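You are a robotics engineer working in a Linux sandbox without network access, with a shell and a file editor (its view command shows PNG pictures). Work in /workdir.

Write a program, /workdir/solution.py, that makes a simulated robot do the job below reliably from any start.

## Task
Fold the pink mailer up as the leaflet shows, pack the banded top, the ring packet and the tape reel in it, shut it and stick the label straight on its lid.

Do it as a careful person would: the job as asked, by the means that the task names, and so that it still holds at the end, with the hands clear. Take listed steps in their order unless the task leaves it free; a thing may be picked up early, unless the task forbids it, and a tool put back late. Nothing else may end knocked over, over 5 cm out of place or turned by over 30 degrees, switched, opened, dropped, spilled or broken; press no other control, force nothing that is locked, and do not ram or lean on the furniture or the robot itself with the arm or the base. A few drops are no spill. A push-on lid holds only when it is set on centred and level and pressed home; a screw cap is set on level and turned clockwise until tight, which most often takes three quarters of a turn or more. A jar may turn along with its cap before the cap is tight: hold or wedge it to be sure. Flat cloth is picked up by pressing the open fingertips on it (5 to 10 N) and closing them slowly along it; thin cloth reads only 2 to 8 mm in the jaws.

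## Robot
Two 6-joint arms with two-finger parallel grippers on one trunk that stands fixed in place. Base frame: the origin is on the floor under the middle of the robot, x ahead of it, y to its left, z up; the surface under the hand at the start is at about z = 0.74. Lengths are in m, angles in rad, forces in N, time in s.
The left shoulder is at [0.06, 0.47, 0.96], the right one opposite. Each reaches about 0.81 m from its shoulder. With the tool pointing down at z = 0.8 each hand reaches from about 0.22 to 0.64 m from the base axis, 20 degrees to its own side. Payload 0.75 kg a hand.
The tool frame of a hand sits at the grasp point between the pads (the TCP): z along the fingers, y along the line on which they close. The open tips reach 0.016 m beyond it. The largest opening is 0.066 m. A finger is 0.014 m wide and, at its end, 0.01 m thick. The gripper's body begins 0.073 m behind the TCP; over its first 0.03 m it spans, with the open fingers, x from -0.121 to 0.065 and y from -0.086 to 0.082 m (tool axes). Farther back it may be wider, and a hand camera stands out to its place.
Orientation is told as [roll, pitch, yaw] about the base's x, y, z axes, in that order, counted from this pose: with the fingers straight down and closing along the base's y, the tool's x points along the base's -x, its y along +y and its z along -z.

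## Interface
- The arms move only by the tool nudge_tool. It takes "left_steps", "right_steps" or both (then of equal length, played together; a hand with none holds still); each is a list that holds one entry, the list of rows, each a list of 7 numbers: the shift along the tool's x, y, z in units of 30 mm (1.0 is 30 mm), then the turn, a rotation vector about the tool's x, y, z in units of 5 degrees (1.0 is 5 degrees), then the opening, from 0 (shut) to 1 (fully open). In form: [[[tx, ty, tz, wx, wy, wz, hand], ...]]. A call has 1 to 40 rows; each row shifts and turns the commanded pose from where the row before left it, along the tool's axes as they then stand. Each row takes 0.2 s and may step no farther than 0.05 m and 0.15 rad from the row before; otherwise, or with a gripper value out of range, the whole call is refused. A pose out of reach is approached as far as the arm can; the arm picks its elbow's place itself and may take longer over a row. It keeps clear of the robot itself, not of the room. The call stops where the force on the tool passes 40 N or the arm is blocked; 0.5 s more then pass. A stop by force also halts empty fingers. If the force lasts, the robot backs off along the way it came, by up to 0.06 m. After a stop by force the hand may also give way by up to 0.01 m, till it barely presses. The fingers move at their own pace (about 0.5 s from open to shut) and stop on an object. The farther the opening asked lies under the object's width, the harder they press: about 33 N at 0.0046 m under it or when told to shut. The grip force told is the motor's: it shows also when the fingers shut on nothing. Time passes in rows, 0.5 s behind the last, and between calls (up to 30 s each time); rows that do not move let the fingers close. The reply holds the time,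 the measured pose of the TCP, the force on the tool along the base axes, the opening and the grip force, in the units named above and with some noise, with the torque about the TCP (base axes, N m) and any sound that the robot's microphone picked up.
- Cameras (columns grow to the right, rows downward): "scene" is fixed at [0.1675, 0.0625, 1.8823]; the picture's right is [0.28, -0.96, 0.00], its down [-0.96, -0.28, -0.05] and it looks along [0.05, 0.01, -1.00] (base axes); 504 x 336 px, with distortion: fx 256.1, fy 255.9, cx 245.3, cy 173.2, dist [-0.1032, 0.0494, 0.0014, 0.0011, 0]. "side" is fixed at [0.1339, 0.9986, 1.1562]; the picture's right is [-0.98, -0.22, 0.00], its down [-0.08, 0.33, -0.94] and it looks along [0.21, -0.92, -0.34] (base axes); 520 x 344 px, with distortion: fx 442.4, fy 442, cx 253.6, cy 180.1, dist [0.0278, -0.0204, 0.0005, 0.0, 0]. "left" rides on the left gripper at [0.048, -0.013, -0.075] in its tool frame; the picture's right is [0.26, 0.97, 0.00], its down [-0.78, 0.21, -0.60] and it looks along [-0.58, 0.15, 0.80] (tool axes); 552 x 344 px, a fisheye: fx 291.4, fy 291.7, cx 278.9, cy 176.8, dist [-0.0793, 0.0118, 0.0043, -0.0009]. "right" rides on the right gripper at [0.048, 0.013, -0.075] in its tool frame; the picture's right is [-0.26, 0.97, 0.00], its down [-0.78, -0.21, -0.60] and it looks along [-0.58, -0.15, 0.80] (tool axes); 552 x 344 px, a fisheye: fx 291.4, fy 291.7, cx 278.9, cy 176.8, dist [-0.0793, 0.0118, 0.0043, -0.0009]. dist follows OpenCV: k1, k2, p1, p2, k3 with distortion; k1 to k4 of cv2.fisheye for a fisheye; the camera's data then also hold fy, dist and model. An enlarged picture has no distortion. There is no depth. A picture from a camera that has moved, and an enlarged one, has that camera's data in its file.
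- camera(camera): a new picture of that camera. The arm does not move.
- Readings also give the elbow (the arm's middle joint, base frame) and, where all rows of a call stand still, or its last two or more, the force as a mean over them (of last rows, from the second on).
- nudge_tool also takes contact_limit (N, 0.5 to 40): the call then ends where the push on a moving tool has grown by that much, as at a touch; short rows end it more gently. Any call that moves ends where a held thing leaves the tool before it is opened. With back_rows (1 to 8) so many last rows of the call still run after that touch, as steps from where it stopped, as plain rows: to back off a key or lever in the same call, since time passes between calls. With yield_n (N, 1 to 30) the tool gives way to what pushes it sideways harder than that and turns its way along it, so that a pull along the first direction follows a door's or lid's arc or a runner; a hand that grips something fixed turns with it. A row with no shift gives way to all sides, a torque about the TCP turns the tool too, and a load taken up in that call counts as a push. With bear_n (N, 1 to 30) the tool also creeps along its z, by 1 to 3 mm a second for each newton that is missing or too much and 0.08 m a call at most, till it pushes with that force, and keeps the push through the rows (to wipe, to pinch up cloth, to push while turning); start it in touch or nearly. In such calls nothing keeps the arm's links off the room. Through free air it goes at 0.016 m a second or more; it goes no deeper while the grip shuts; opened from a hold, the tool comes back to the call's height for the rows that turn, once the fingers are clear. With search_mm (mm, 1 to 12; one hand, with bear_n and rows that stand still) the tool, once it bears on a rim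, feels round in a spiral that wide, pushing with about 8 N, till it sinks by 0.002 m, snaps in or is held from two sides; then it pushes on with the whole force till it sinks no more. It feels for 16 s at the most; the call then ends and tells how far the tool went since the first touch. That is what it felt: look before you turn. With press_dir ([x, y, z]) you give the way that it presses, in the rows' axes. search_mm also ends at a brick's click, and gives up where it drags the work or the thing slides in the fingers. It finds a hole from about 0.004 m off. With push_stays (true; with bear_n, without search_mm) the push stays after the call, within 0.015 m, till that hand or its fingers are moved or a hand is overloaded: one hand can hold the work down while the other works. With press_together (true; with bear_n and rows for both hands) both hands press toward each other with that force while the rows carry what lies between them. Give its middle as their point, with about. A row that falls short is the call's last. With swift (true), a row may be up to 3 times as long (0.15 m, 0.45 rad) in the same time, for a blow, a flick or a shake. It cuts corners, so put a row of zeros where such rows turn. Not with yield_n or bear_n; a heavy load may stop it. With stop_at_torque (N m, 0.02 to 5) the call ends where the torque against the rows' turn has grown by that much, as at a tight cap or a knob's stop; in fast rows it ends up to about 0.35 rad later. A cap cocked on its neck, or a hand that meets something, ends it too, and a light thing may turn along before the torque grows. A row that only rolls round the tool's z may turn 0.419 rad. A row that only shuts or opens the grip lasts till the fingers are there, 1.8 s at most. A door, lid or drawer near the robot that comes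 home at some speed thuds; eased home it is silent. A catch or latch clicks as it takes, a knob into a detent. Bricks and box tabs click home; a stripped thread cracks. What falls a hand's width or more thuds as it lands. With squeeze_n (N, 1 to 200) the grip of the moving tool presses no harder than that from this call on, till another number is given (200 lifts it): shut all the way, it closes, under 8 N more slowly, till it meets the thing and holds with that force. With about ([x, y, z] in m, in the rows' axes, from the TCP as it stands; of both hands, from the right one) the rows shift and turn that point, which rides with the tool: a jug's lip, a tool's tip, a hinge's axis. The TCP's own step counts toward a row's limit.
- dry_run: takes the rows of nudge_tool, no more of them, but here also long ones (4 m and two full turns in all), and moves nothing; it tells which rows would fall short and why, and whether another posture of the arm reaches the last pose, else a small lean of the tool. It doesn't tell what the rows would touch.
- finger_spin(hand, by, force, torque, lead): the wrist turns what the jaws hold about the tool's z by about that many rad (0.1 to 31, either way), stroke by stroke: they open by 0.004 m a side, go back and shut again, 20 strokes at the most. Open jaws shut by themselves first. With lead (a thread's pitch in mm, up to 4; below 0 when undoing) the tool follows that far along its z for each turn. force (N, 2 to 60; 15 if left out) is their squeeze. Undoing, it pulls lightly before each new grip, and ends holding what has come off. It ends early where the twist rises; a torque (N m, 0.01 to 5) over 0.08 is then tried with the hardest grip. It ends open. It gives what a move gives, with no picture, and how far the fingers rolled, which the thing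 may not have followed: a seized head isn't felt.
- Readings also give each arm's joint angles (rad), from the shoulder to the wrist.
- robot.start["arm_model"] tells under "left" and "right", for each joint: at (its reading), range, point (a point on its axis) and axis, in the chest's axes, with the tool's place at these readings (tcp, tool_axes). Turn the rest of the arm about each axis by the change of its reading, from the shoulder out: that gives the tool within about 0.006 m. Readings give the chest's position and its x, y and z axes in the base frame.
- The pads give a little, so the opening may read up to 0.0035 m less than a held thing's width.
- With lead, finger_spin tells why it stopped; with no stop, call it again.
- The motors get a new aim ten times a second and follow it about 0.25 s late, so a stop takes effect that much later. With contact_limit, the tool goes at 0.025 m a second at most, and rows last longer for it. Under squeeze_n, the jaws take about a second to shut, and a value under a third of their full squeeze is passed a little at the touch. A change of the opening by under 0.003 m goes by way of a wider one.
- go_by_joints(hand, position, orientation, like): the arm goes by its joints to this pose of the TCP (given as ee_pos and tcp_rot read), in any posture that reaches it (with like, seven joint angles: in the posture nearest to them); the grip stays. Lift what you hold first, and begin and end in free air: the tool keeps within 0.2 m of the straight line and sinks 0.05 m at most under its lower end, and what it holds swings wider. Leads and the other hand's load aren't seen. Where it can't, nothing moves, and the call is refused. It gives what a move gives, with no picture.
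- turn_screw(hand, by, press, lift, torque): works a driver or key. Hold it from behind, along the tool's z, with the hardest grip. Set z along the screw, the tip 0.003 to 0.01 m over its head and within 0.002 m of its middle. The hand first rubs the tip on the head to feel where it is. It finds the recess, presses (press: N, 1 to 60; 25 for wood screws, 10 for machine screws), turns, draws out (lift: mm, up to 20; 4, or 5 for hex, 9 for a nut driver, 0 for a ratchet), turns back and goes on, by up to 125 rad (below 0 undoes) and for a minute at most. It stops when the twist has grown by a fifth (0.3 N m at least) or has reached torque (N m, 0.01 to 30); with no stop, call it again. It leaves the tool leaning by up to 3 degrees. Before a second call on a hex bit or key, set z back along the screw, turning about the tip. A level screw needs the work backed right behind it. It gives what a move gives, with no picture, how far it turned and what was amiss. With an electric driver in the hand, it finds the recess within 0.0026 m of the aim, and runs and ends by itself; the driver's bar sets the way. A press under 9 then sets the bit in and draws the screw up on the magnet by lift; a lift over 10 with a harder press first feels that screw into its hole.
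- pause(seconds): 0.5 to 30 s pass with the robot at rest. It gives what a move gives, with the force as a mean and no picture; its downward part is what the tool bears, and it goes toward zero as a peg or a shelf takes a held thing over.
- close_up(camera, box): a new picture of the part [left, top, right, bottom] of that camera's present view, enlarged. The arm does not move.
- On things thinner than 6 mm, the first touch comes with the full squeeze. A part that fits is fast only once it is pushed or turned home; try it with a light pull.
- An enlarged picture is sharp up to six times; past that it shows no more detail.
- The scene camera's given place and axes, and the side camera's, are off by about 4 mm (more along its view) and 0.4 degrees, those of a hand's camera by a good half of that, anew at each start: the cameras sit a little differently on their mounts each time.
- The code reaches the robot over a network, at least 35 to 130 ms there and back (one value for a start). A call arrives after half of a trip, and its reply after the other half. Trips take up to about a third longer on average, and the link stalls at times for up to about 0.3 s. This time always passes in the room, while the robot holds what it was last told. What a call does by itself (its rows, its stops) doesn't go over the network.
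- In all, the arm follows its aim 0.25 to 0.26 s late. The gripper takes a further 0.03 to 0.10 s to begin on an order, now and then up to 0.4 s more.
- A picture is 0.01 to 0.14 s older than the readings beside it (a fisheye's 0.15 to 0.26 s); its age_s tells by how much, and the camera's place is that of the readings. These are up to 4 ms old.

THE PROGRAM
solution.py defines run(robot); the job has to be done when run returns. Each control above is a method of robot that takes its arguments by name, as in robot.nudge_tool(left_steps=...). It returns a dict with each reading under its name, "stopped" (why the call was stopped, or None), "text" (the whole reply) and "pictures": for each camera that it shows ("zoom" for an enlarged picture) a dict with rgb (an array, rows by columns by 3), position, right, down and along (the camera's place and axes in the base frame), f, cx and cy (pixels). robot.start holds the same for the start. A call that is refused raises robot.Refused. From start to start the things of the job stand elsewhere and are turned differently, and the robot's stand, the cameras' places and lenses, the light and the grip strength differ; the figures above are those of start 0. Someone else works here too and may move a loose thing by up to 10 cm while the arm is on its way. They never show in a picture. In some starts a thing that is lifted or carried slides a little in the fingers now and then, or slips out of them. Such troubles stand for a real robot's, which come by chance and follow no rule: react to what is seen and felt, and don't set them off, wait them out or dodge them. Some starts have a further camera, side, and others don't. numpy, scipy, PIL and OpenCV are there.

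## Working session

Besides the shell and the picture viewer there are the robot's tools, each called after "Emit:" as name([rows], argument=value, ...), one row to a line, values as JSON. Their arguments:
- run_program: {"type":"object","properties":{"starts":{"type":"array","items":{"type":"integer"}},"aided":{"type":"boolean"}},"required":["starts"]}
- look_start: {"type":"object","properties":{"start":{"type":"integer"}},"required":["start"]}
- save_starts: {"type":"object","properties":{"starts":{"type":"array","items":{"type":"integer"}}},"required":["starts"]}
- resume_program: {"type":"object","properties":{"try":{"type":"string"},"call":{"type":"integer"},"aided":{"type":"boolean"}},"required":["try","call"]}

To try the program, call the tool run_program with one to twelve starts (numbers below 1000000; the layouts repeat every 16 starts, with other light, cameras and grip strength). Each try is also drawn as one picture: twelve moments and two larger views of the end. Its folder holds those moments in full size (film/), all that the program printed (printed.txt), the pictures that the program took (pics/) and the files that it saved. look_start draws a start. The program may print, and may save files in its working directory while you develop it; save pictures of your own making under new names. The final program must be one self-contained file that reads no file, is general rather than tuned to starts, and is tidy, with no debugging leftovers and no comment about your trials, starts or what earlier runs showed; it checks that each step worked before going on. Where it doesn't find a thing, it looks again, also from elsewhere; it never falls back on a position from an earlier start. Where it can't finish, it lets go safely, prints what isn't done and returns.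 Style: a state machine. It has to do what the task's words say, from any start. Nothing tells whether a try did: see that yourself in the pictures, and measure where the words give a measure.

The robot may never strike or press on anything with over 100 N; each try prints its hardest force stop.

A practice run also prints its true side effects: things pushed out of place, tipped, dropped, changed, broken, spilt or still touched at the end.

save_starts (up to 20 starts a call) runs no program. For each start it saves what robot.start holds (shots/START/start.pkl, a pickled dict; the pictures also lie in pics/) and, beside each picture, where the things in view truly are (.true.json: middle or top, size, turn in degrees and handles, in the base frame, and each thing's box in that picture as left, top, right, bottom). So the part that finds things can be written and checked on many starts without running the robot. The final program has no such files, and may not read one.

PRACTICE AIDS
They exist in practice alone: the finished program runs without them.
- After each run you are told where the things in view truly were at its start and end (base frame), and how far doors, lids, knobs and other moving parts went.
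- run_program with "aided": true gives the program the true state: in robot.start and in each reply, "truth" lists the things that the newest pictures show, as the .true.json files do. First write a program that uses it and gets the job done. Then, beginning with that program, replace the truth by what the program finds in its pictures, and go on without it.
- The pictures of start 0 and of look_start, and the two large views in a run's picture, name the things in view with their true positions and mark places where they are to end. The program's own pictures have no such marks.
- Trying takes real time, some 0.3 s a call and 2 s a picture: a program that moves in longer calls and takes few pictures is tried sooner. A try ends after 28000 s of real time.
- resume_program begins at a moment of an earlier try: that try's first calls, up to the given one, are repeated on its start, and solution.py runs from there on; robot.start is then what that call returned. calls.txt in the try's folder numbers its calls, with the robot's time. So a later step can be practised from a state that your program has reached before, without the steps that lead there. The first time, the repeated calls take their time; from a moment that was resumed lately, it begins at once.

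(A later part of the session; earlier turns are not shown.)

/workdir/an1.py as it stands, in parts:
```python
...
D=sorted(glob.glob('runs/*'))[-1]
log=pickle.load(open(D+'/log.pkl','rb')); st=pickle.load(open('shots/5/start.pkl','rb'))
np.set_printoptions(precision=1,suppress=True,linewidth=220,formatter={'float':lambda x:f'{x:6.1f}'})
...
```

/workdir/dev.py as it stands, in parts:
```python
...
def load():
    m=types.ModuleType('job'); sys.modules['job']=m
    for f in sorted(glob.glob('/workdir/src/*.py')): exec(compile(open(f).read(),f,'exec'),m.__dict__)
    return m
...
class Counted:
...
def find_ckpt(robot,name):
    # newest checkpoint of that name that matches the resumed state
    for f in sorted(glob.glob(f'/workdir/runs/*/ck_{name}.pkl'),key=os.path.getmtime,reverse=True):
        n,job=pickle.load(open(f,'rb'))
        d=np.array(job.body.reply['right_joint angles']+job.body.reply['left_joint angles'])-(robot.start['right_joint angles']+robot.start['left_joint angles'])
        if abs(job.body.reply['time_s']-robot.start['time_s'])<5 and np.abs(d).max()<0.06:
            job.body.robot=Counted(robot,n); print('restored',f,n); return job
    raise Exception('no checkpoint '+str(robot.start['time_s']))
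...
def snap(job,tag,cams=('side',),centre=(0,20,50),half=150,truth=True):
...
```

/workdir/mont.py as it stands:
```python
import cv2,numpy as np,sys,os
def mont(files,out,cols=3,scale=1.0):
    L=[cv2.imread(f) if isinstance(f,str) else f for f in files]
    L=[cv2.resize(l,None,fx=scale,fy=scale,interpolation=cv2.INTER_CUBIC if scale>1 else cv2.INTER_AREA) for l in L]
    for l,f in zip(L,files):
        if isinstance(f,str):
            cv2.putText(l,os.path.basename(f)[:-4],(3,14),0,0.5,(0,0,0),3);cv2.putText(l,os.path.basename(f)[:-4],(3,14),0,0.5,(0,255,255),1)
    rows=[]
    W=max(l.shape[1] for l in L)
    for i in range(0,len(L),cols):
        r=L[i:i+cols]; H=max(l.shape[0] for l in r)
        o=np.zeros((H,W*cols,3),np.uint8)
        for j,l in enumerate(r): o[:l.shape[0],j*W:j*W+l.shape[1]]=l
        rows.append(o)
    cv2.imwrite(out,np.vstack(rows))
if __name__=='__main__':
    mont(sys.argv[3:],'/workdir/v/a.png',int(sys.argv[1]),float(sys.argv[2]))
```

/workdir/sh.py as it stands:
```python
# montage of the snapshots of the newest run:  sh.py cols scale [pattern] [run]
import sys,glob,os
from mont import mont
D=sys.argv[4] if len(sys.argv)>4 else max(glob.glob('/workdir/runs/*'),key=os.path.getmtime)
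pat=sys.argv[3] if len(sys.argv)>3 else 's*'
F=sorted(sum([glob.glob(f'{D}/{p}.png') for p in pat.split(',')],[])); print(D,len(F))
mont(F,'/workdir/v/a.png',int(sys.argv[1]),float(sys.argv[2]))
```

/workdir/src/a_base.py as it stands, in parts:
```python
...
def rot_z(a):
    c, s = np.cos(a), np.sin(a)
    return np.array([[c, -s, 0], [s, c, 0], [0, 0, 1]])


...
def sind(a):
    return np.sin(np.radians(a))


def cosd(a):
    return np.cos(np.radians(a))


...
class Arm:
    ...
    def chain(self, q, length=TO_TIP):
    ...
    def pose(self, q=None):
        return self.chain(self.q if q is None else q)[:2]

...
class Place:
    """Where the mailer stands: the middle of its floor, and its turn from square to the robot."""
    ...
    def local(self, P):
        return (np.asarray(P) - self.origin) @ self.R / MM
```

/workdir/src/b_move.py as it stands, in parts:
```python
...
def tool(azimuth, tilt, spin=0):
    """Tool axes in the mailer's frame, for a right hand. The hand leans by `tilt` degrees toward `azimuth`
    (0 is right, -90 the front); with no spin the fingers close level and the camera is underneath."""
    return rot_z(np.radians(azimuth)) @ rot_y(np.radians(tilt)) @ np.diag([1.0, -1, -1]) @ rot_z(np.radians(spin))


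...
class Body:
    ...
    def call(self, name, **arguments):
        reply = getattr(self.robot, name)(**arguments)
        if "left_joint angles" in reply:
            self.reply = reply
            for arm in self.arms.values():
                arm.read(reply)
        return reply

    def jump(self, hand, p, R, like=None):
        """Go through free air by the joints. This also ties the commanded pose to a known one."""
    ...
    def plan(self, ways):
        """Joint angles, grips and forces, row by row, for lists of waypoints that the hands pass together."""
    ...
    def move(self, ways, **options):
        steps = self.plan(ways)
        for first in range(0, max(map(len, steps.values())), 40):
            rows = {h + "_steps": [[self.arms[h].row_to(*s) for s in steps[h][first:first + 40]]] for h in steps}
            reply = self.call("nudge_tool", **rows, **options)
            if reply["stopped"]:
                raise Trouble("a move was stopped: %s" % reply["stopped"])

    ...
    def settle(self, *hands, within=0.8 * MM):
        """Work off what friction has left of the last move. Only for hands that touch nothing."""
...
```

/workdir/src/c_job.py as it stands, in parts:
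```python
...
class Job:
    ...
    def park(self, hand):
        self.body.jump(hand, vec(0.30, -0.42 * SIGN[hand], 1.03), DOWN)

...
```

View /workdir/v/a.png

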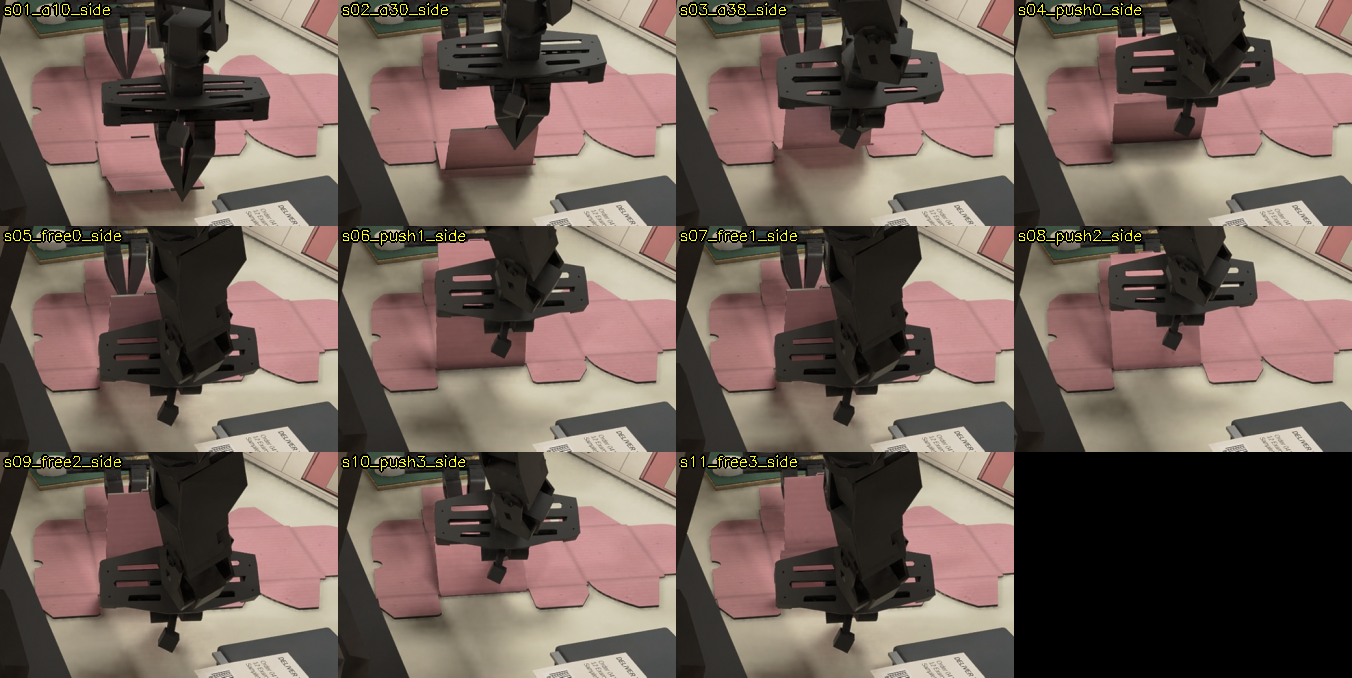

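```bash
cd /workdir && cat > solution.py <<'E'
import sys; sys.path.insert(0,'/workdir')
from dev import *
def run(robot):
    job=find_ckpt(robot,'e2')
    b=job.body; h='right'; l='left'; a=job.arms[h]; W=job.way
    R=tool(0,0,0); off=vec(7,0,0); v=22
    b.move({h:[W(h,vec(240,v,30),grip=0),W(h,vec(238,v,30)+off,R),W(h,vec(238,v,8)+off)]}); b.settle(h)
    b.move({h:[W(h,vec(238,v,-1)+off,speed=0.02),W(h,force=vec(0,0,-5))]})
    b.move({l:[W(l,vec(42,0,4.5),speed=0.02,force=vec(-3,0,-10))]})
    u0=job.place.local(a.pose()[0])[0]-7
    arc=lambda d,r=149:vec(u0-150+r*cosd(d),v,-0.5+r*sind(d))+off
    F=lambda d,f=2:vec(-f*cosd(d),0,-f*sind(d))
    C=(90,v,60)
    b.move({h:[W(h,arc(0),force=vec(-4,0,-3))]})
    b.move({h:[W(h,arc(d),force=F(d,4),speed=0.02) for d in (5,10)]})
    b.move({h:[W(h,arc(20,143),force=F(20,0),speed=0.03),W(h,arc(30,125),tool(0,15,0),speed=0.03)]})
    b.move({h:[W(h,arc(38,95),tool(0,35,0),speed=0.03),W(h,arc(25,70),tool(0,45,0),speed=0.03),W(h,vec(120,v,40),speed=0.03)]})
    snap(job,'a',('side',),C,120)
    b.move({l:[W(l,force=vec(0,0,0)),W(l,vec(42,0,30)),W(l,vec(110,0,30)),W(l,vec(110,0,4.5),speed=0.03),W(l,force=vec(0,0,-10))]})
    back=[W(h,vec(100,v,45),tool(0,45,0),speed=0.05,force=vec(0,0,0)),W(h,vec(160,v,15),speed=0.05)]
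    go=[W(h,vec(95,v,45),speed=0.05),W(h,vec(65,v,45),speed=0.05)]
    def test(tag,ways,wait=0):
        b.move({h:ways})
        if wait: b.call('pause',seconds=wait)
        snap(job,tag,('side',),C,120); b.move({h:back}); snap(job,'free',('side',),C,120)
    test('once',go); test('twice',go); test('hold',go,20)
    test('flat',go+[W(h,vec(50,v,35),tool(0,25,0),speed=0.04),W(h,vec(42,v,9),speed=0.03),W(h,force=vec(0,0,-5))])
    b.call('pause',seconds=30); snap(job,'wait',('side',),C,120)
    b.move({h:[W(h,vec(160,90,50),tool(60,45,0)),W(h,vec(50,100,50),tool(70,45,0)),W(h,vec(50,35,50)),W(h,vec(125,35,50),speed=0.04)]})
    snap(job,'reverse',('side',),C,120)
    b.move({h:[W(h,vec(50,35,50),speed=0.04)]})
    snap(job,'free',('side',),C,120)
E
```

```text
(no output)
```

Emit:
resume_program(try="010_start5", call=41, aided=true)

```text
start 5: the program crashed; ended at 152 s after 30 calls; force stops 0; side effects: order box left side is still touched; picture: runs/018_start5/film.png
truly, at the start (base frame, m): pink mailer middle [0.334, 0.048, 0.741], turned -101.0 degrees; banded top middle [0.447, 0.372, 0.757], turned -83.0 degrees; pink mailer inside top [0.338, 0.047, 0.743], turned -101.0 degrees; ring packet middle [0.372, 0.389, 0.757], turned -95.0 degrees; tape reel middle [0.304, 0.341, 0.757], turned -87.0 degrees; label middle [0.325, -0.325, 0.815], turned -90.0 degrees; small green board middle [0.378, 0.369, 0.744], turned -87.0 degrees; pink mailer left inner wall middle [0.373, 0.243, 0.741], turned to 0.0 degrees (shut 90.0, open 0.0); pink mailer left wall top middle [0.365, 0.205, 0.741], turned to 0.0 degrees (shut 90.0, open 0.0); pink mailer right outer wall middle [0.31, -0.07, 0.741], turned to -0.0 degrees (shut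 90.0, open 0.0); pink mailer right front ear middle [0.232, -0.035, 0.741], turned to -0.0 degrees (shut 90.0, open 0.0); pink mailer right wall top middle [0.302, -0.109, 0.741], turned to 0.0 degrees (shut 90.0, open 0.0); pink mailer front wall middle [0.25, 0.065, 0.741], turned to -0.0 degrees (shut 90.0, open 0.0); pink mailer left outer wall middle [0.357, 0.166, 0.741], turned to -0.0 degrees (shut 90.0, open 0.0); pink mailer right back ear middle [0.396, -0.068, 0.741], turned to 0.0 degrees (shut 90.0, open 0.0); pink mailer right inner wall middle [0.295, -0.147, 0.741], turned to 0.0 degrees (shut 90.0, open 0.0)
truly, at the end (base frame, m): pink mailer middle [0.347, 0.074, 0.742], turned -94.0 degrees; banded top middle [0.448, 0.384, 0.757], turned -88.0 degrees; pink mailer inside top [0.351, 0.074, 0.743], turned -94.0 degrees; ring packet middle [0.374, 0.406, 0.757], turned -100.0 degrees; tape reel middle [0.303, 0.363, 0.757], turned -91.0 degrees; label middle [0.325, -0.325, 0.815], turned -90.0 degrees; pink mailer left outer wall middle [0.355, 0.194, 0.741], turned to 0.2 degrees (shut 90.0, open 0.0); pink mailer right wall top middle [0.337, -0.081, 0.754], turned to 88.8 degrees (shut 90.0, open 0.0); pink mailer right inner wall middle [0.338, -0.072, 0.791], turned to 9.3 degrees (shut 90.0, open 0.0); pink mailer left wall top middle [0.357, 0.233, 0.741], turned to 0.1 degrees (shut 90.0, open 0.0); pink mailer left back ear middle [0.437, 0.17, 0.742], turned to 0.5 degrees (shut 90.0, open 0.0); pink mailer right outer wall middle [0.339, -0.046, 0.746], turned to 6.2 degrees (shut 90.0, open 0.0); pink mailer left front ear middle [0.27, 0.181, 0.742], turned to 0.2 degrees (shut 90.0, open 0.0); pink mailer left inner wall middle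 [0.36, 0.272, 0.742], turned to 0.0 degrees (shut 90.0, open 0.0); pink mailer back wall middle [0.433, 0.068, 0.742], turned to 0.0 degrees (shut 90.0, open 0.0); pink mailer right front ear middle [0.257, -0.022, 0.742], turned to 0.0 degrees (shut 90.0, open 0.0)
truly, parts that move: pink mailer left inner wall turns from 90 (shut) to 0 (open) degrees: 0 at the start, 0 to 0 on the way, 0 at the end; pink mailer left wall top turns from 90 (shut) to 0 (open) degrees: 0 at the start, 0 to 0.1 on the way, 0.1 at the end; pink mailer right outer wall turns from 90 (shut) to 0 (open) degrees: -0 at the start, -0 to 25.4 on the way, 6.2 at the end; pink mailer right front ear turns from 90 (shut) to 0 (open) degrees: -0 at the start, -0 to -0 on the way, 0 at the end; pink mailer right wall top turns from 90 (shut) to 0 (open) degrees: 0 at the start, -0.1 to 154.3 on the way, 88.8 at the end; pink mailer front wall turns from 90 (shut) to 0 (open) degrees: -0 at the start, -0 to 0.1 on the way, 0.1 at the end; pink mailer left outer wall turns from 90 (shut) to 0 (open) degrees: -0 at the start, -0 to 0.2 on the way, 0.2 at the end; pink mailer right back ear turns from 90 (shut) to 0 (open) degrees: 0 at the start, 0 to 0.1 on the way, 0.1 at the end
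restored /workdir/runs/010_start5/ck_e2.pkl 41
[51] 01 a: L[-50 8 5] e[-8 8 1] F[-14 -7 23] w0 R[144 50 33] e[24 28 -7] F[28 -1 13] w0  RIW=5 ROW=25 RWT=117 | box [-5  7  1] yaw 7.9 tilt 0
[54] 02 once: L[-114 4 6] e[-4 4 1] F[-6 -6 21] w0 R[65 25 44] e[ 0 3 -1] F[ 6 -2 4] w0  RIW=11 ROW=16 RWT=135 | box [-33  -4   1] yaw 6.9 tilt 0
[56] 03 free: L[-114 4 6] e[-4 4 1] F[-6 -7 21] w0 R[161 20 15] e[ 1 -2 0] F[-2 1 4] w0  RIW=5 ROW=6 RWT=70 | box [-33  -3   2] yaw 6.9 tilt 0
[58] 04 twice: L[-114 5 6] e[-4 5 1] F[-6 -7 21] w0 R[66 24 45] e[1 2 0] F[ 7 -2 3] w0  RIW=11 ROW=15 RWT=134 | box [-34  -1   1] yaw 7.9 tilt 0
[60] 05 free: L[-114 5 6] e[-4 5 1] F[-5 -6 21] w0 R[162 22 14] e[ 2 0 -1] F[-1 1 3] w0  RIW=5 ROW=6 RWT=73 | box [-33  -1   2] yaw 7.9 tilt 0
[63] 06 hold: L[-113 5 6] e[-3 5 1] F[-4 -3 20] w0 R[65 26 43] e[ 0 4 -2] F[ 3 -1 2] w0  RIW=10 ROW=14 RWT=137 | box [-33   0   1] yaw 7.9 tilt 0
[65] 07 free: L[-113 5 6] e[-3 5 1] F[-4 -4 19] w0 R[161 22 13] e[ 1 0 -2] F[-2 0 3] w0  RIW=5 ROW=6 RWT=82 | box [-33   0   2] yaw 7.9 tilt 0
[67] 08 flat: L[-113 6 6] e[-3 6 2] F[-4 -4 19] w0 R[40 24 8] e[-2 2 -1] F[ 9 -4 6] w0  RIW=25 ROW=12 RWT=154 | box [-33   0   1] yaw 7.9 tilt 0
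[69] 09 free: L[-113 6 6] e[-3 6 2] F[-3 -3 19] w0 R[161 20 12] e[ 1 -2 -3] F[-1 1 2] w0  RIW=9 ROW=6 RWT=89 | box [-32   0   2] yaw 7.9 tilt 0
[71] 10 wait: L[-112 6 6] e[-2 6 2] F[-3 -2 20] w0 R[163 19 10] e[ 3 -3 -5] F[0 0 1] w0  RIW=9 ROW=6 RWT=89 | box [-32   0   2] yaw 7.9 tilt 0
Traceback (most recent call last):
  File "solution.py", line 29, in run
    b.move({h:[W(h,vec(160,90,50),tool(60,45,0)),W(h,vec(50,100,50),tool(70,45,0)),W(h,vec(50,35,50)),W(h,vec(125,35,50),speed=0.04)]})
    ~~~~~~^^^^^^^^^^^^^^^^^^^^^^^^^^^^^^^^^^^^^^^^^^^^^^^^^^^^^^^^^^^^^^^^^^^^^^^^^^^^^^^^^^^^^^^^^^^^^^^^^^^^^^^^^^^^^^^^^^^^^^^^^^^^^
  File "/workdir/src/b_move.py", line 80, in move
    steps = self.plan(ways)
  File "/workdir/src/b_move.py", line 74, in plan
    raise Trouble("the %s hand cannot follow its path at waypoint %d" % (h, i))
job.Trouble: the right hand cannot follow its path at waypoint 1
```

```bash
cd /workdir && python sh.py 4 0.6
```

```text
/workdir/runs/018_start5 10
```

View /workdir/v/a.png

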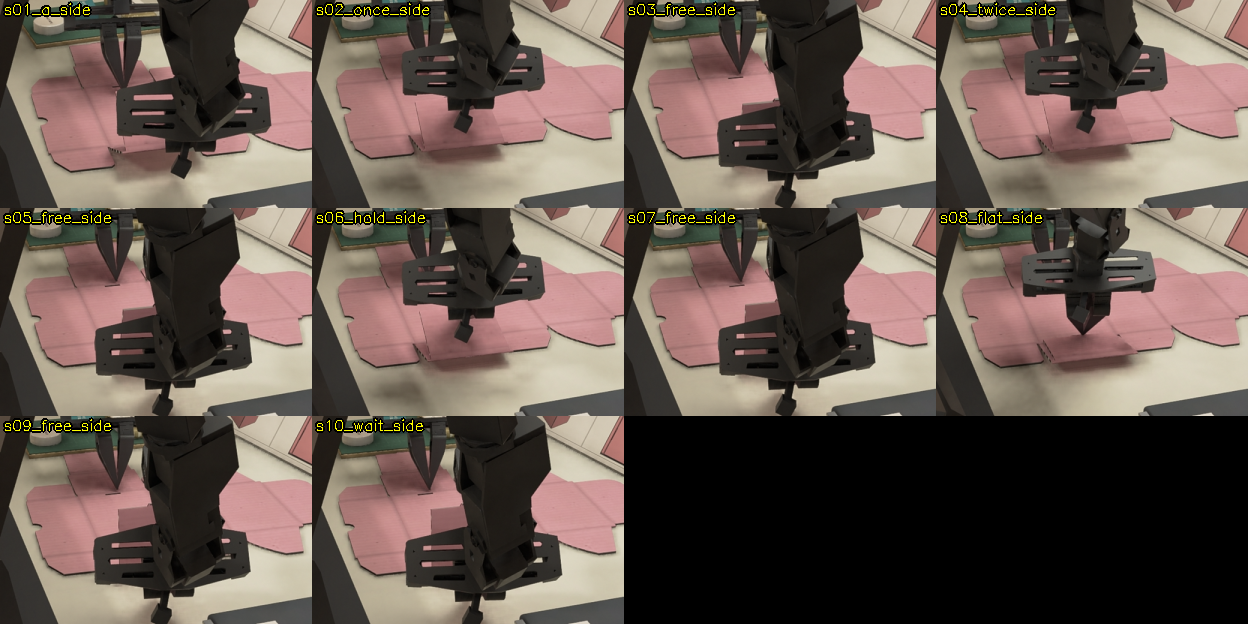

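```bash
cd /workdir && cat > lay.py <<'E'
from dev import *
def truth(s):
    T={}
    for f in glob.glob(f'/workdir/shots/{s}/pics/*.true.json'):
        for t in json.load(open(f))['things']: T[t['name']]=t
    return T
def rect(t):
    c=np.array(t['centre'][:2]); R=rot_z(np.radians(t['yaw']))[:2,:2]; h=np.array(t['size'][:2])/2
    return c+(np.array([[1,1],[1,-1],[-1,-1],[-1,1]])*h)@R.T
if __name__=='__main__':
    img=np.full((4*260,4*380,3),255,np.uint8)
    for s in range(16):
        T=truth(s); o=np.array([(s%4)*380+210,(s//4)*260+250])
        px=lambda P:np.round(o+np.c_[-P[:,1],-P[:,0]]*330).astype(np.int32)
        m=T['pink mailer']; pl=Place(*m['centre'][:2],np.radians(m['yaw']+90))
        half=np.array([p for l in BLANK_HALF for p in l]); sh=np.r_[half,half[::-1]*[-1,1]]
        cv2.fillPoly(img,[px(pl.at(np.c_[sh,np.zeros(len(sh))]))],(200,180,255))
        L=T['label']['centre']; fd=dict(centre=[L[0]+0.04,L[1]],size=[0.12,0.118],yaw=0)
        cv2.fillPoly(img,[px(rect(fd))],(80,80,80))
        for n,c in (('small green board',(90,180,90)),('label',(230,230,230)),('banded top',(0,180,220)),('ring packet',(180,150,0)),('tape reel',(150,150,150))):
            if n in T: cv2.fillPoly(img,[px(rect(T[n]))],c)
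        for x,c in ((L[0]-0.135,(0,0,0)),(0.18,(255,0,0)),(L[0]+0.325,(0,0,255))): cv2.polylines(img,[px(np.array([[x,-0.5],[x,0.6]]))],False,c)
        cv2.polylines(img,[px(np.array([[0.1,0],[0.7,0]]))],False,(200,200,200))
        cv2.putText(img,str(s),tuple(o+[-200,-225]),0,0.6,(0,0,0))
        b=T.get('small green board'); r=rect(b) if b else None
        print(s,'blank %.3f %.3f %d'%(*m['centre'][:2],m['yaw']+90),'feeder x %.3f side %.3f'%(L[0]+0.04,L[1]+0.059),'board',None if b is None else 'x %.2f..%.2f ymin %.3f gap %.3f'%(r[:,0].min(),r[:,0].max(),r[:,1].min(),r[:,1].min()-L[1]-0.059),[n for n in T if 'mailer' not in n and n not in('label','banded top','ring packet','tape reel','small green board','label feeder')])
    cv2.imwrite('v/a.png',img)
E
python lay.py
```

```text
0 blank 0.260 0.005 -24 feeder x 0.316 side -0.278 board None []
1 blank 0.307 0.043 15 feeder x 0.369 side -0.249 board x 0.24..0.46 ymin 0.345 gap 0.594 []
2 blank 0.247 -0.004 26 feeder x 0.314 side -0.316 board None []
3 blank 0.327 -0.014 -35 feeder x 0.364 side -0.266 board x 0.24..0.47 ymin 0.278 gap 0.544 []
4 blank 0.295 -0.067 -22 feeder x 0.368 side -0.378 board x 0.25..0.48 ymin 0.231 gap 0.609 []
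5 blank 0.334 0.048 -11 feeder x 0.365 side -0.266 board x 0.26..0.49 ymin 0.288 gap 0.554 []
6 blank 0.382 -0.034 -36 feeder x 0.365 side -0.316 board x 0.28..0.54 ymin 0.246 gap 0.562 []
7 blank 0.330 -0.059 -22 feeder x 0.315 side -0.316 board x 0.23..0.47 ymin 0.238 gap 0.554 []
8 blank 0.299 0.013 27 feeder x 0.366 side -0.288 board x 0.29..0.51 ymin 0.275 gap 0.563 []
9 blank 0.355 0.087 8 feeder x 0.415 side -0.266 board None []
10 blank 0.326 0.057 21 feeder x 0.314 side -0.266 board x 0.24..0.47 ymin 0.306 gap 0.572 []
11 blank 0.348 -0.078 -29 feeder x 0.365 side -0.305 board x 0.31..0.54 ymin 0.235 gap 0.540 []
12 blank 0.313 -0.024 -24 feeder x 0.314 side -0.266 board x 0.23..0.46 ymin 0.275 gap 0.541 []
13 blank 0.296 -0.115 -20 feeder x 0.314 side -0.366 board x 0.24..0.47 ymin 0.254 gap 0.620 []
14 blank 0.318 0.046 21 feeder x 0.365 side -0.216 board None []
15 blank 0.360 0.106 29 feeder x 0.414 side -0.216 board x 0.29..0.52 ymin 0.335 gap 0.551 []
```

View /workdir/v/a.png

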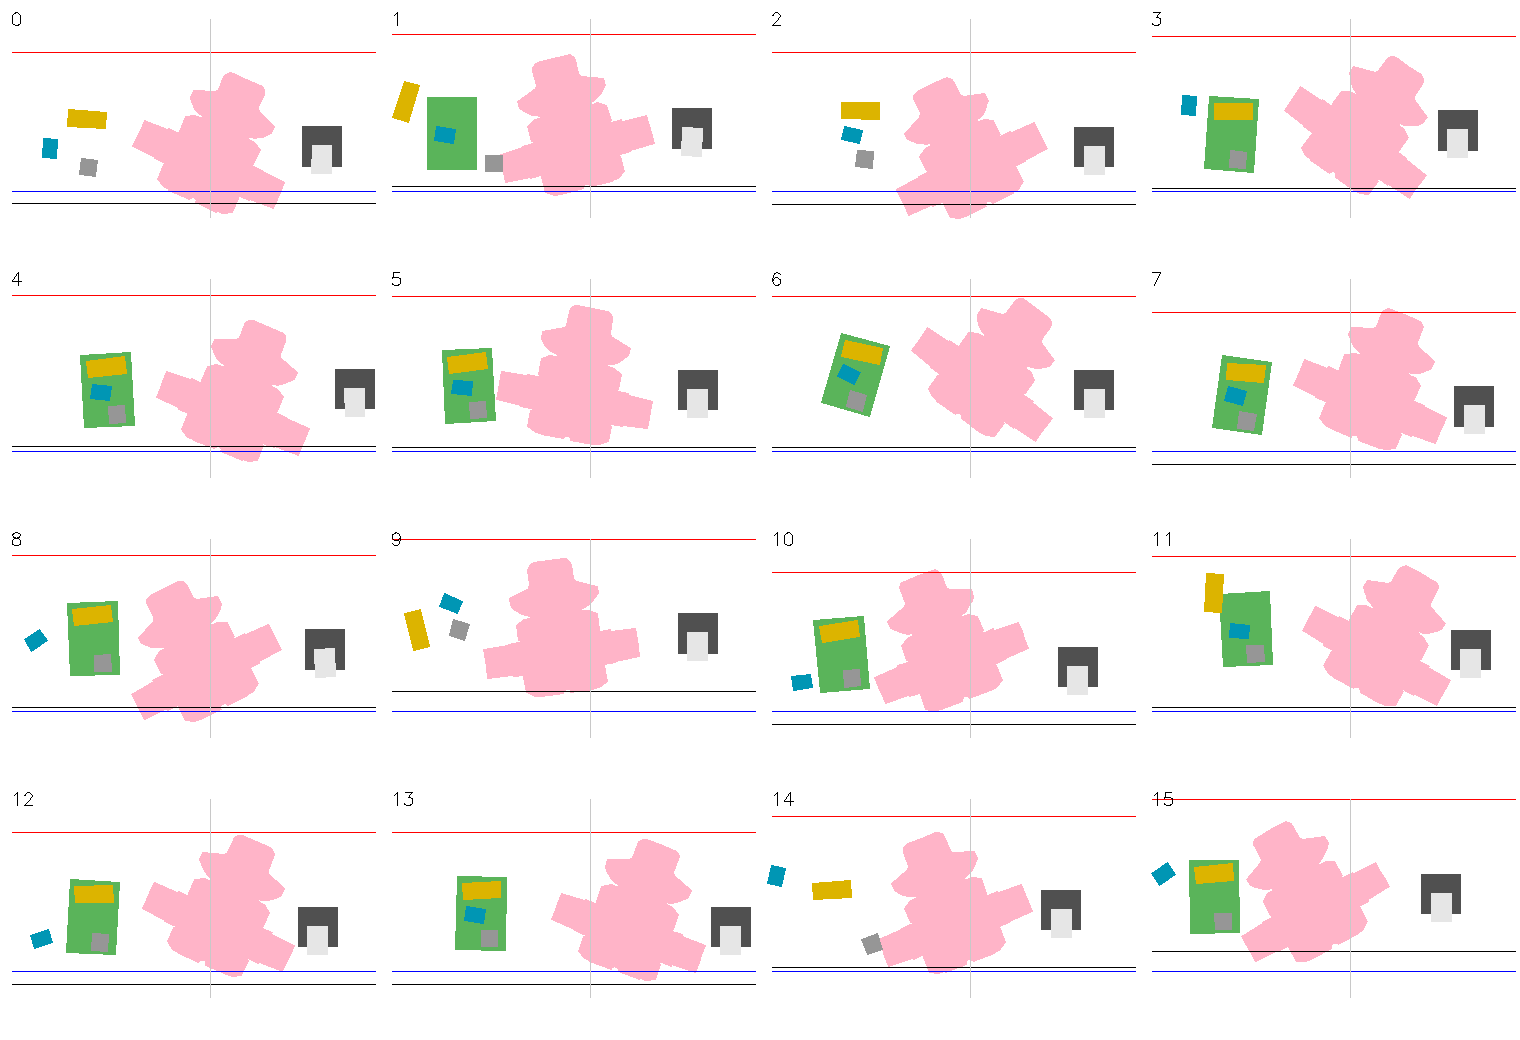

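```bash
cd /workdir && cat > solution.py <<'E'
import sys; sys.path.insert(0,'/workdir')
from dev import *
def run(robot):
    job=Job(Counted(robot)); b=job.body; W=job.way
    job.place=Place(0.36,0,0); rng=np.random.default_rng(int(abs(robot.start['right_ee_pos'][1])*1e4))
    log=[]
    def rec(kind,speed):
        for h,a in job.arms.items(): log.append((h,kind,speed,b.reply['time_s'],a.command.copy(),a.reading.copy(),a.aim.copy(),a.load.copy()))
    for h in HANDS: job.park(h)
    for h in HANDS:
        w=W(h,vec(170,0,130),tool(0,20,0)); b.jump(h,w.p,w.R)
    rec('jump',0)
    cur={h:(vec(170,0,130),0,20,0) for h in HANDS}
    for k in range(70):
        speed=rng.choice([0.02,0.04,0.1]); size=rng.choice([5,15,40]) if k%5 else 300
        if size==300: speed=0.1
        for t in range(200):
            new={}
            for h in HANDS:
                p,az,ti,sp=cur[h]
                p=np.clip(p+rng.uniform(-1,1,3)*size,[110,-60,100],[260,190,190])
                if size==300: az,ti,sp=rng.uniform(-60,30),rng.uniform(0,45),rng.uniform(-20,20)
                new[h]=(p,az,ti,sp)
            ways={h:[W(h,new[h][0],tool(*new[h][1:]),speed=speed)] for h in HANDS}
            try: b.plan(ways); break
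            except Trouble: pass
        b.move(ways); cur=new; rec('move',speed)
        if k%7==3: b.call('pause',seconds=3); rec('pause',3)
    pickle.dump((log,robot.start['chest position']),open('fric.pkl','wb'))
E
```

```text
(no output)
```

Emit:
run_program(starts=[5,9])

```text
start 5: the program ran to its end; ended at 153 s after 84 calls; force stops 0; side effects: none; picture: runs/019_start5/film.png
truly, at the start (base frame, m): pink mailer middle [0.334, 0.048, 0.741], turned -101.0 degrees; banded top middle [0.447, 0.372, 0.757], turned -83.0 degrees; pink mailer inside top [0.338, 0.047, 0.743], turned -101.0 degrees; ring packet middle [0.372, 0.389, 0.757], turned -95.0 degrees; tape reel middle [0.304, 0.341, 0.757], turned -87.0 degrees; label middle [0.325, -0.325, 0.815], turned -90.0 degrees; small green board middle [0.378, 0.369, 0.744], turned -87.0 degrees; pink mailer left inner wall middle [0.373, 0.243, 0.741], turned to 0.0 degrees (shut 90.0, open 0.0); pink mailer left wall top middle [0.365, 0.205, 0.741], turned to 0.0 degrees (shut 90.0, open 0.0); pink mailer right outer wall middle [0.31, -0.07, 0.741], turned to -0.0 degrees (shut 90.0, open 0.0); pink mailer right front ear middle [0.232, -0.035, 0.741], turned to -0.0 degrees (shut 90.0, open 0.0); pink mailer right wall top middle [0.302, -0.109, 0.741], turned to 0.0 degrees (shut 90.0, open 0.0); pink mailer front wall middle [0.25, 0.065, 0.741], turned to -0.0 degrees (shut 90.0, open 0.0); pink mailer left outer wall middle [0.357, 0.166, 0.741], turned to -0.0 degrees (shut 90.0, open 0.0); pink mailer right back ear middle [0.396, -0.068, 0.741], turned to 0.0 degrees (shut 90.0, open 0.0); pink mailer right inner wall middle [0.295, -0.147, 0.741], turned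 to 0.0 degrees (shut 90.0, open 0.0)
truly, at the end (base frame, m): pink mailer middle [0.334, 0.048, 0.741], turned -101.0 degrees; banded top middle [0.447, 0.372, 0.757], turned -83.0 degrees; pink mailer inside top [0.338, 0.047, 0.743], turned -101.0 degrees; ring packet middle [0.372, 0.389, 0.757], turned -95.0 degrees; tape reel middle [0.304, 0.341, 0.757], turned -87.0 degrees; label middle [0.325, -0.325, 0.815], turned -90.0 degrees; pink mailer right lid wing middle [0.479, -0.082, 0.741], turned to 0.0 degrees (shut 90.0, open 0.0); pink mailer left lid wing middle [0.518, 0.112, 0.741], turned to 0.0 degrees (shut 90.0, open 0.0); pink mailer tuck flap middle [0.578, -0.001, 0.741], turned to -0.0 degrees (shut 90.0, open 0.0); pink mailer right back ear middle [0.396, -0.068, 0.741], turned to 0.0 degrees (shut 90.0, open 0.0); pink mailer lid middle [0.5, 0.015, 0.741], turned to -0.0 degrees (shut 90.0, open 0.0); pink mailer left back ear middle [0.436, 0.131, 0.741], turned to 0.0 degrees (shut 90.0, open 0.0); pink mailer back wall middle [0.418, 0.031, 0.741], turned to -0.0 degrees (shut 90.0, open 0.0); chart middle [0.769, -0.205, 0.873], turned -90.0 degrees; leaflet middle [0.722, 0.249, 0.873], turned -79.0 degrees; pink mailer left outer wall middle [0.357, 0.166, 0.741], turned to -0.0 degrees (shut 90.0, open 0.0)
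truly, parts that move: pink mailer left inner wall turns from 90 (shut) to 0 (open) degrees: 0 at the start, 0 to 0 on the way, 0 at the end; pink mailer left wall top turns from 90 (shut) to 0 (open) degrees: 0 at the start, 0 to 0 on the way, 0 at the end; pink mailer right outer wall turns from 90 (shut) to 0 (open) degrees: -0 at the start, -0 to -0 on the way, -0 at the end; pink mailer right front ear turns from 90 (shut) to 0 (open) degrees: -0 at the start, -0 to -0 on the way, -0 at the end; pink mailer right wall top turns from 90 (shut) to 0 (open) degrees: 0 at the start, 0 to 0 on the way, 0 at the end; pink mailer front wall turns from 90 (shut) to 0 (open) degrees: -0 at the start, -0 to -0 on the way, -0 at the end; pink mailer left outer wall turns from 90 (shut) to 0 (open) degrees: -0 at the start, -0 to -0 on the way, -0 at the end; pink mailer right back ear turns from 90 (shut) to 0 (open) degrees: 0 at the start, 0 to 0 on the way, 0 at the end

start 9: the program ran to its end; ended at 147 s after 84 calls; force stops 0; side effects: none; picture: runs/019_start9/film.png
truly, at the start (base frame, m): pink mailer middle [0.355, 0.087, 0.741], turned -82.0 degrees; banded top middle [0.426, 0.525, 0.754], turned 14.0 degrees; pink mailer inside top [0.359, 0.087, 0.743], turned -82.0 degrees; ring packet middle [0.505, 0.423, 0.757], turned -113.0 degrees; tape reel middle [0.426, 0.398, 0.757], turned -105.0 degrees; label middle [0.375, -0.325, 0.815], turned -90.0 degrees; pink mailer front wall middle [0.27, 0.075, 0.741], turned to -0.0 degrees (shut 90.0, open 0.0); pink mailer right front ear middle [0.285, -0.025, 0.741], turned to -0.0 degrees (shut 90.0, open 0.0); pink mailer right outer wall middle [0.371, -0.032, 0.741],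 turned to -0.0 degrees (shut 90.0, open 0.0); pink mailer right wall top middle [0.377, -0.072, 0.741], turned to 0.0 degrees (shut 90.0, open 0.0); pink mailer left front ear middle [0.257, 0.176, 0.741], turned to -0.0 degrees (shut 90.0, open 0.0); pink mailer right inner wall middle [0.382, -0.11, 0.741], turned to 0.0 degrees (shut 90.0, open 0.0); pink mailer right back ear middle [0.452, -0.002, 0.741], turned to 0.0 degrees (shut 90.0, open 0.0); pink mailer back wall middle [0.439, 0.098, 0.741], turned to -0.0 degrees (shut 90.0, open 0.0); pink mailer left outer wall middle [0.338, 0.206, 0.741], turned to -0.0 degrees (shut 90.0, open 0.0); pink mailer left back ear middle [0.424, 0.199, 0.741], turned to 0.0 degrees (shut 90.0, open 0.0)
truly, at the end (base frame, m): pink mailer middle [0.355, 0.087, 0.741], turned -82.0 degrees; banded top middle [0.426, 0.525, 0.754], turned 14.0 degrees; pink mailer inside top [0.359, 0.087, 0.743], turned -82.0 degrees; ring packet middle [0.505, 0.423, 0.757], turned -113.0 degrees; tape reel middle [0.426, 0.398, 0.757], turned -105.0 degrees; label middle [0.375, -0.325, 0.815], turned -90.0 degrees; pink mailer left inner wall middle [0.327, 0.284, 0.741], turned to 0.0 degrees (shut 90.0, open 0.0); pink mailer left wall top middle [0.333, 0.245, 0.741], turned to 0.0 degrees (shut 90.0, open 0.0); pink mailer left outer wall middle [0.338, 0.206, 0.741], turned to -0.0 degrees (shut 90.0, open 0.0); pink mailer left front ear middle [0.257, 0.176, 0.741], turned to -0.0 degrees (shut 90.0, open 0.0); pink mailer left back ear middle [0.424, 0.199, 0.741], turned to 0.0 degrees (shut 90.0, open 0.0); label feeder middle [0.415, -0.325, 0.777], turned -90.0 degrees; pink mailer front wall middle [0.27, 0.075, 0.741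], turned to -0.0 degrees (shut 90.0, open 0.0); pink mailer back wall middle [0.439, 0.098, 0.741], turned to -0.0 degrees (shut 90.0, open 0.0); pink mailer left lid wing middle [0.508, 0.207, 0.741], turned to 0.0 degrees (shut 90.0, open 0.0); small green board middle [0.505, 0.402, 0.744], turned -105.0 degrees
truly, parts that move: pink mailer front wall turns from 90 (shut) to 0 (open) degrees: -0 at the start, -0 to -0 on the way, -0 at the end; pink mailer right front ear turns from 90 (shut) to 0 (open) degrees: -0 at the start, -0 to -0 on the way, -0 at the end; pink mailer right outer wall turns from 90 (shut) to 0 (open) degrees: -0 at the start, -0 to -0 on the way, -0 at the end; pink mailer right wall top turns from 90 (shut) to 0 (open) degrees: 0 at the start, 0 to 0 on the way, 0 at the end; pink mailer left front ear turns from 90 (shut) to 0 (open) degrees: -0 at the start, -0 to -0 on the way, -0 at the end; pink mailer right inner wall turns from 90 (shut) to 0 (open) degrees: 0 at the start, 0 to 0 on the way, 0 at the end; pink mailer right back ear turns from 90 (shut) to 0 (open) degrees: 0 at the start, 0 to 0 on the way, 0 at the end; pink mailer back wall turns from 90 (shut) to 0 (open) degrees: -0 at the start, -0 to -0 on the way, -0 at the end
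```

```bash
cd /workdir && cat > an7.py <<'E'
from dev import *
import pickle
st=pickle.load(open('shots/5/start.pkl','rb'))
def torque(a,q):
    p,R,points,axes=a.chain(q)
    masses=((0.8,(points[1]+points[2])/2,1),(0.7,(points[2]+2*points[3])/3,2),(0.3,points[3],3),(0.9,p-0.126*R[:,2]-0.01*R[:,0],5))
    t=np.zeros(6)
    for m,c,l in masses: t[:l+1]+=(np.cross(c-points,-9.81*m*EZ)*axes).sum(1)[:l+1]
    return t
img=np.full((4*230,6*250,3),255,np.uint8); r=0
for f in sorted(glob.glob('runs/019*/fric.pkl')):
    log,_=pickle.load(open(f,'rb'))
    for h in HANDS:
        a=Arm(h,st); L=[l for l in log if l[0]==h]
        C=np.array([l[4] for l in L]);Q=np.array([l[5] for l in L]);T=np.array([torque(a,q) for q in Q]); kind=np.array([l[1] for l in L]); sp=np.array([l[2] for l in L])
        dQ=np.diff(Q,axis=0,prepend=Q[:1]); E=(Q-C)*1000
        out=[]
        for j in range(6):
            m=(kind=='move')&(np.abs(dQ[:,j])>0.004)&(sp<0.09)|((kind=='move')&(np.abs(dQ[:,j])>0.01))
            s=np.sign(dQ[m,j]); t=T[m,j]
            A=np.c_[np.ones(m.sum()),t,-s,-s*np.abs(t)] if j in(1,2,3,4) else np.c_[np.ones(m.sum()),-s]
            fit=least_squares(lambda x:A@x-E[m,j],np.zeros(A.shape[1]),loss='soft_l1')
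            out.append('%s rms %.1f'%(np.round(fit.x,1),np.sqrt(np.median(fit.fun**2))*1.48))
            tt=T[:,j] if j in(1,2,3,4) else dQ[:,j]*20
            for k in range(len(L)):
                x=int(j*250+20+210*(tt[k]-tt.min())/(np.ptp(tt)+1e-9)); y=int(r*230+115-np.clip(E[k,j],-37,37)*3)
                c=(0,160,0) if kind[k]=='pause' else (0,0,255) if dQ[k,j]>0.004 else (255,0,0) if dQ[k,j]<-0.004 else (128,128,128)
                cv2.circle(img,(x,y),2 if sp[k]<0.09 else 3,c,-1 if sp[k]<0.09 else 1)
            cv2.line(img,(j*250+10,r*230+115),(j*250+240,r*230+115),(0,0,0)); cv2.putText(img,'%.1f..%.1f'%(tt.min(),tt.max()),(j*250+10,r*230+225),0,0.4,(0,0,0))
        print(f[-15:-9],h,' | '.join(out)); print('   creep',np.round(np.abs(dQ[kind=='pause']).mean(0)*1000,1)); r+=1
cv2.imwrite('v/a.png',img)
E
python an7.py
```

```text
start5 left [0.9 2.8] rms 3.0 | [-1.5  2.5  2.6  1.3] rms 3.6 | [-1.9  1.5 -0.9  2. ] rms 4.4 | [ 1.7 13.5  4.7 -4. ] rms 4.4 | [0.8 6.1 3.2 0.5] rms 4.7 | [-0.3  3.9] rms 5.1
   creep [0.4 1.  2.7 1.3 1.3 0.6]
start5 right [-1.1  2.9] rms 2.0 | [ 4.5  2.2 -2.   2. ] rms 2.9 | [-4.1  1.6 -6.6  3.3] rms 3.3 | [ -3.2  10.6   5.8 -10.2] rms 9.2 | [-0.2 12.   5.8 -5.4] rms 3.6 | [1.4 3.1] rms 5.4
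   creep [0.1 1.8 2.3 2.3 0.9 1.5]
start9 left [0.8 2.1] rms 2.6 | [1.4 2.  2.4 1.3] rms 2.6 | [-6.4  3.3  2.4  1.1] rms 2.8 | [ 0.  10.8  1.9  5.3] rms 4.3 | [-1.6  9.7  3.3 -1.7] rms 2.5 | [-0.7  2.8] rms 5.5
   creep [0.3 1.5 2.2 1.3 0.6 1.4]
start9 right [-0.5  2.2] rms 2.1 | [1.4 2.1 3.7 1.2] rms 2.4 | [-11.4   4.4   4.6   0.7] rms 3.4 | [-0.3 12.4  1.3  7.9] rms 3.6 | [-1.2  5.1  4.7 -5. ] rms 4.9 | [-2.5  3.4] rms 4.9
   creep [0.2 1.3 2.1 0.4 1.2 0.5]
```

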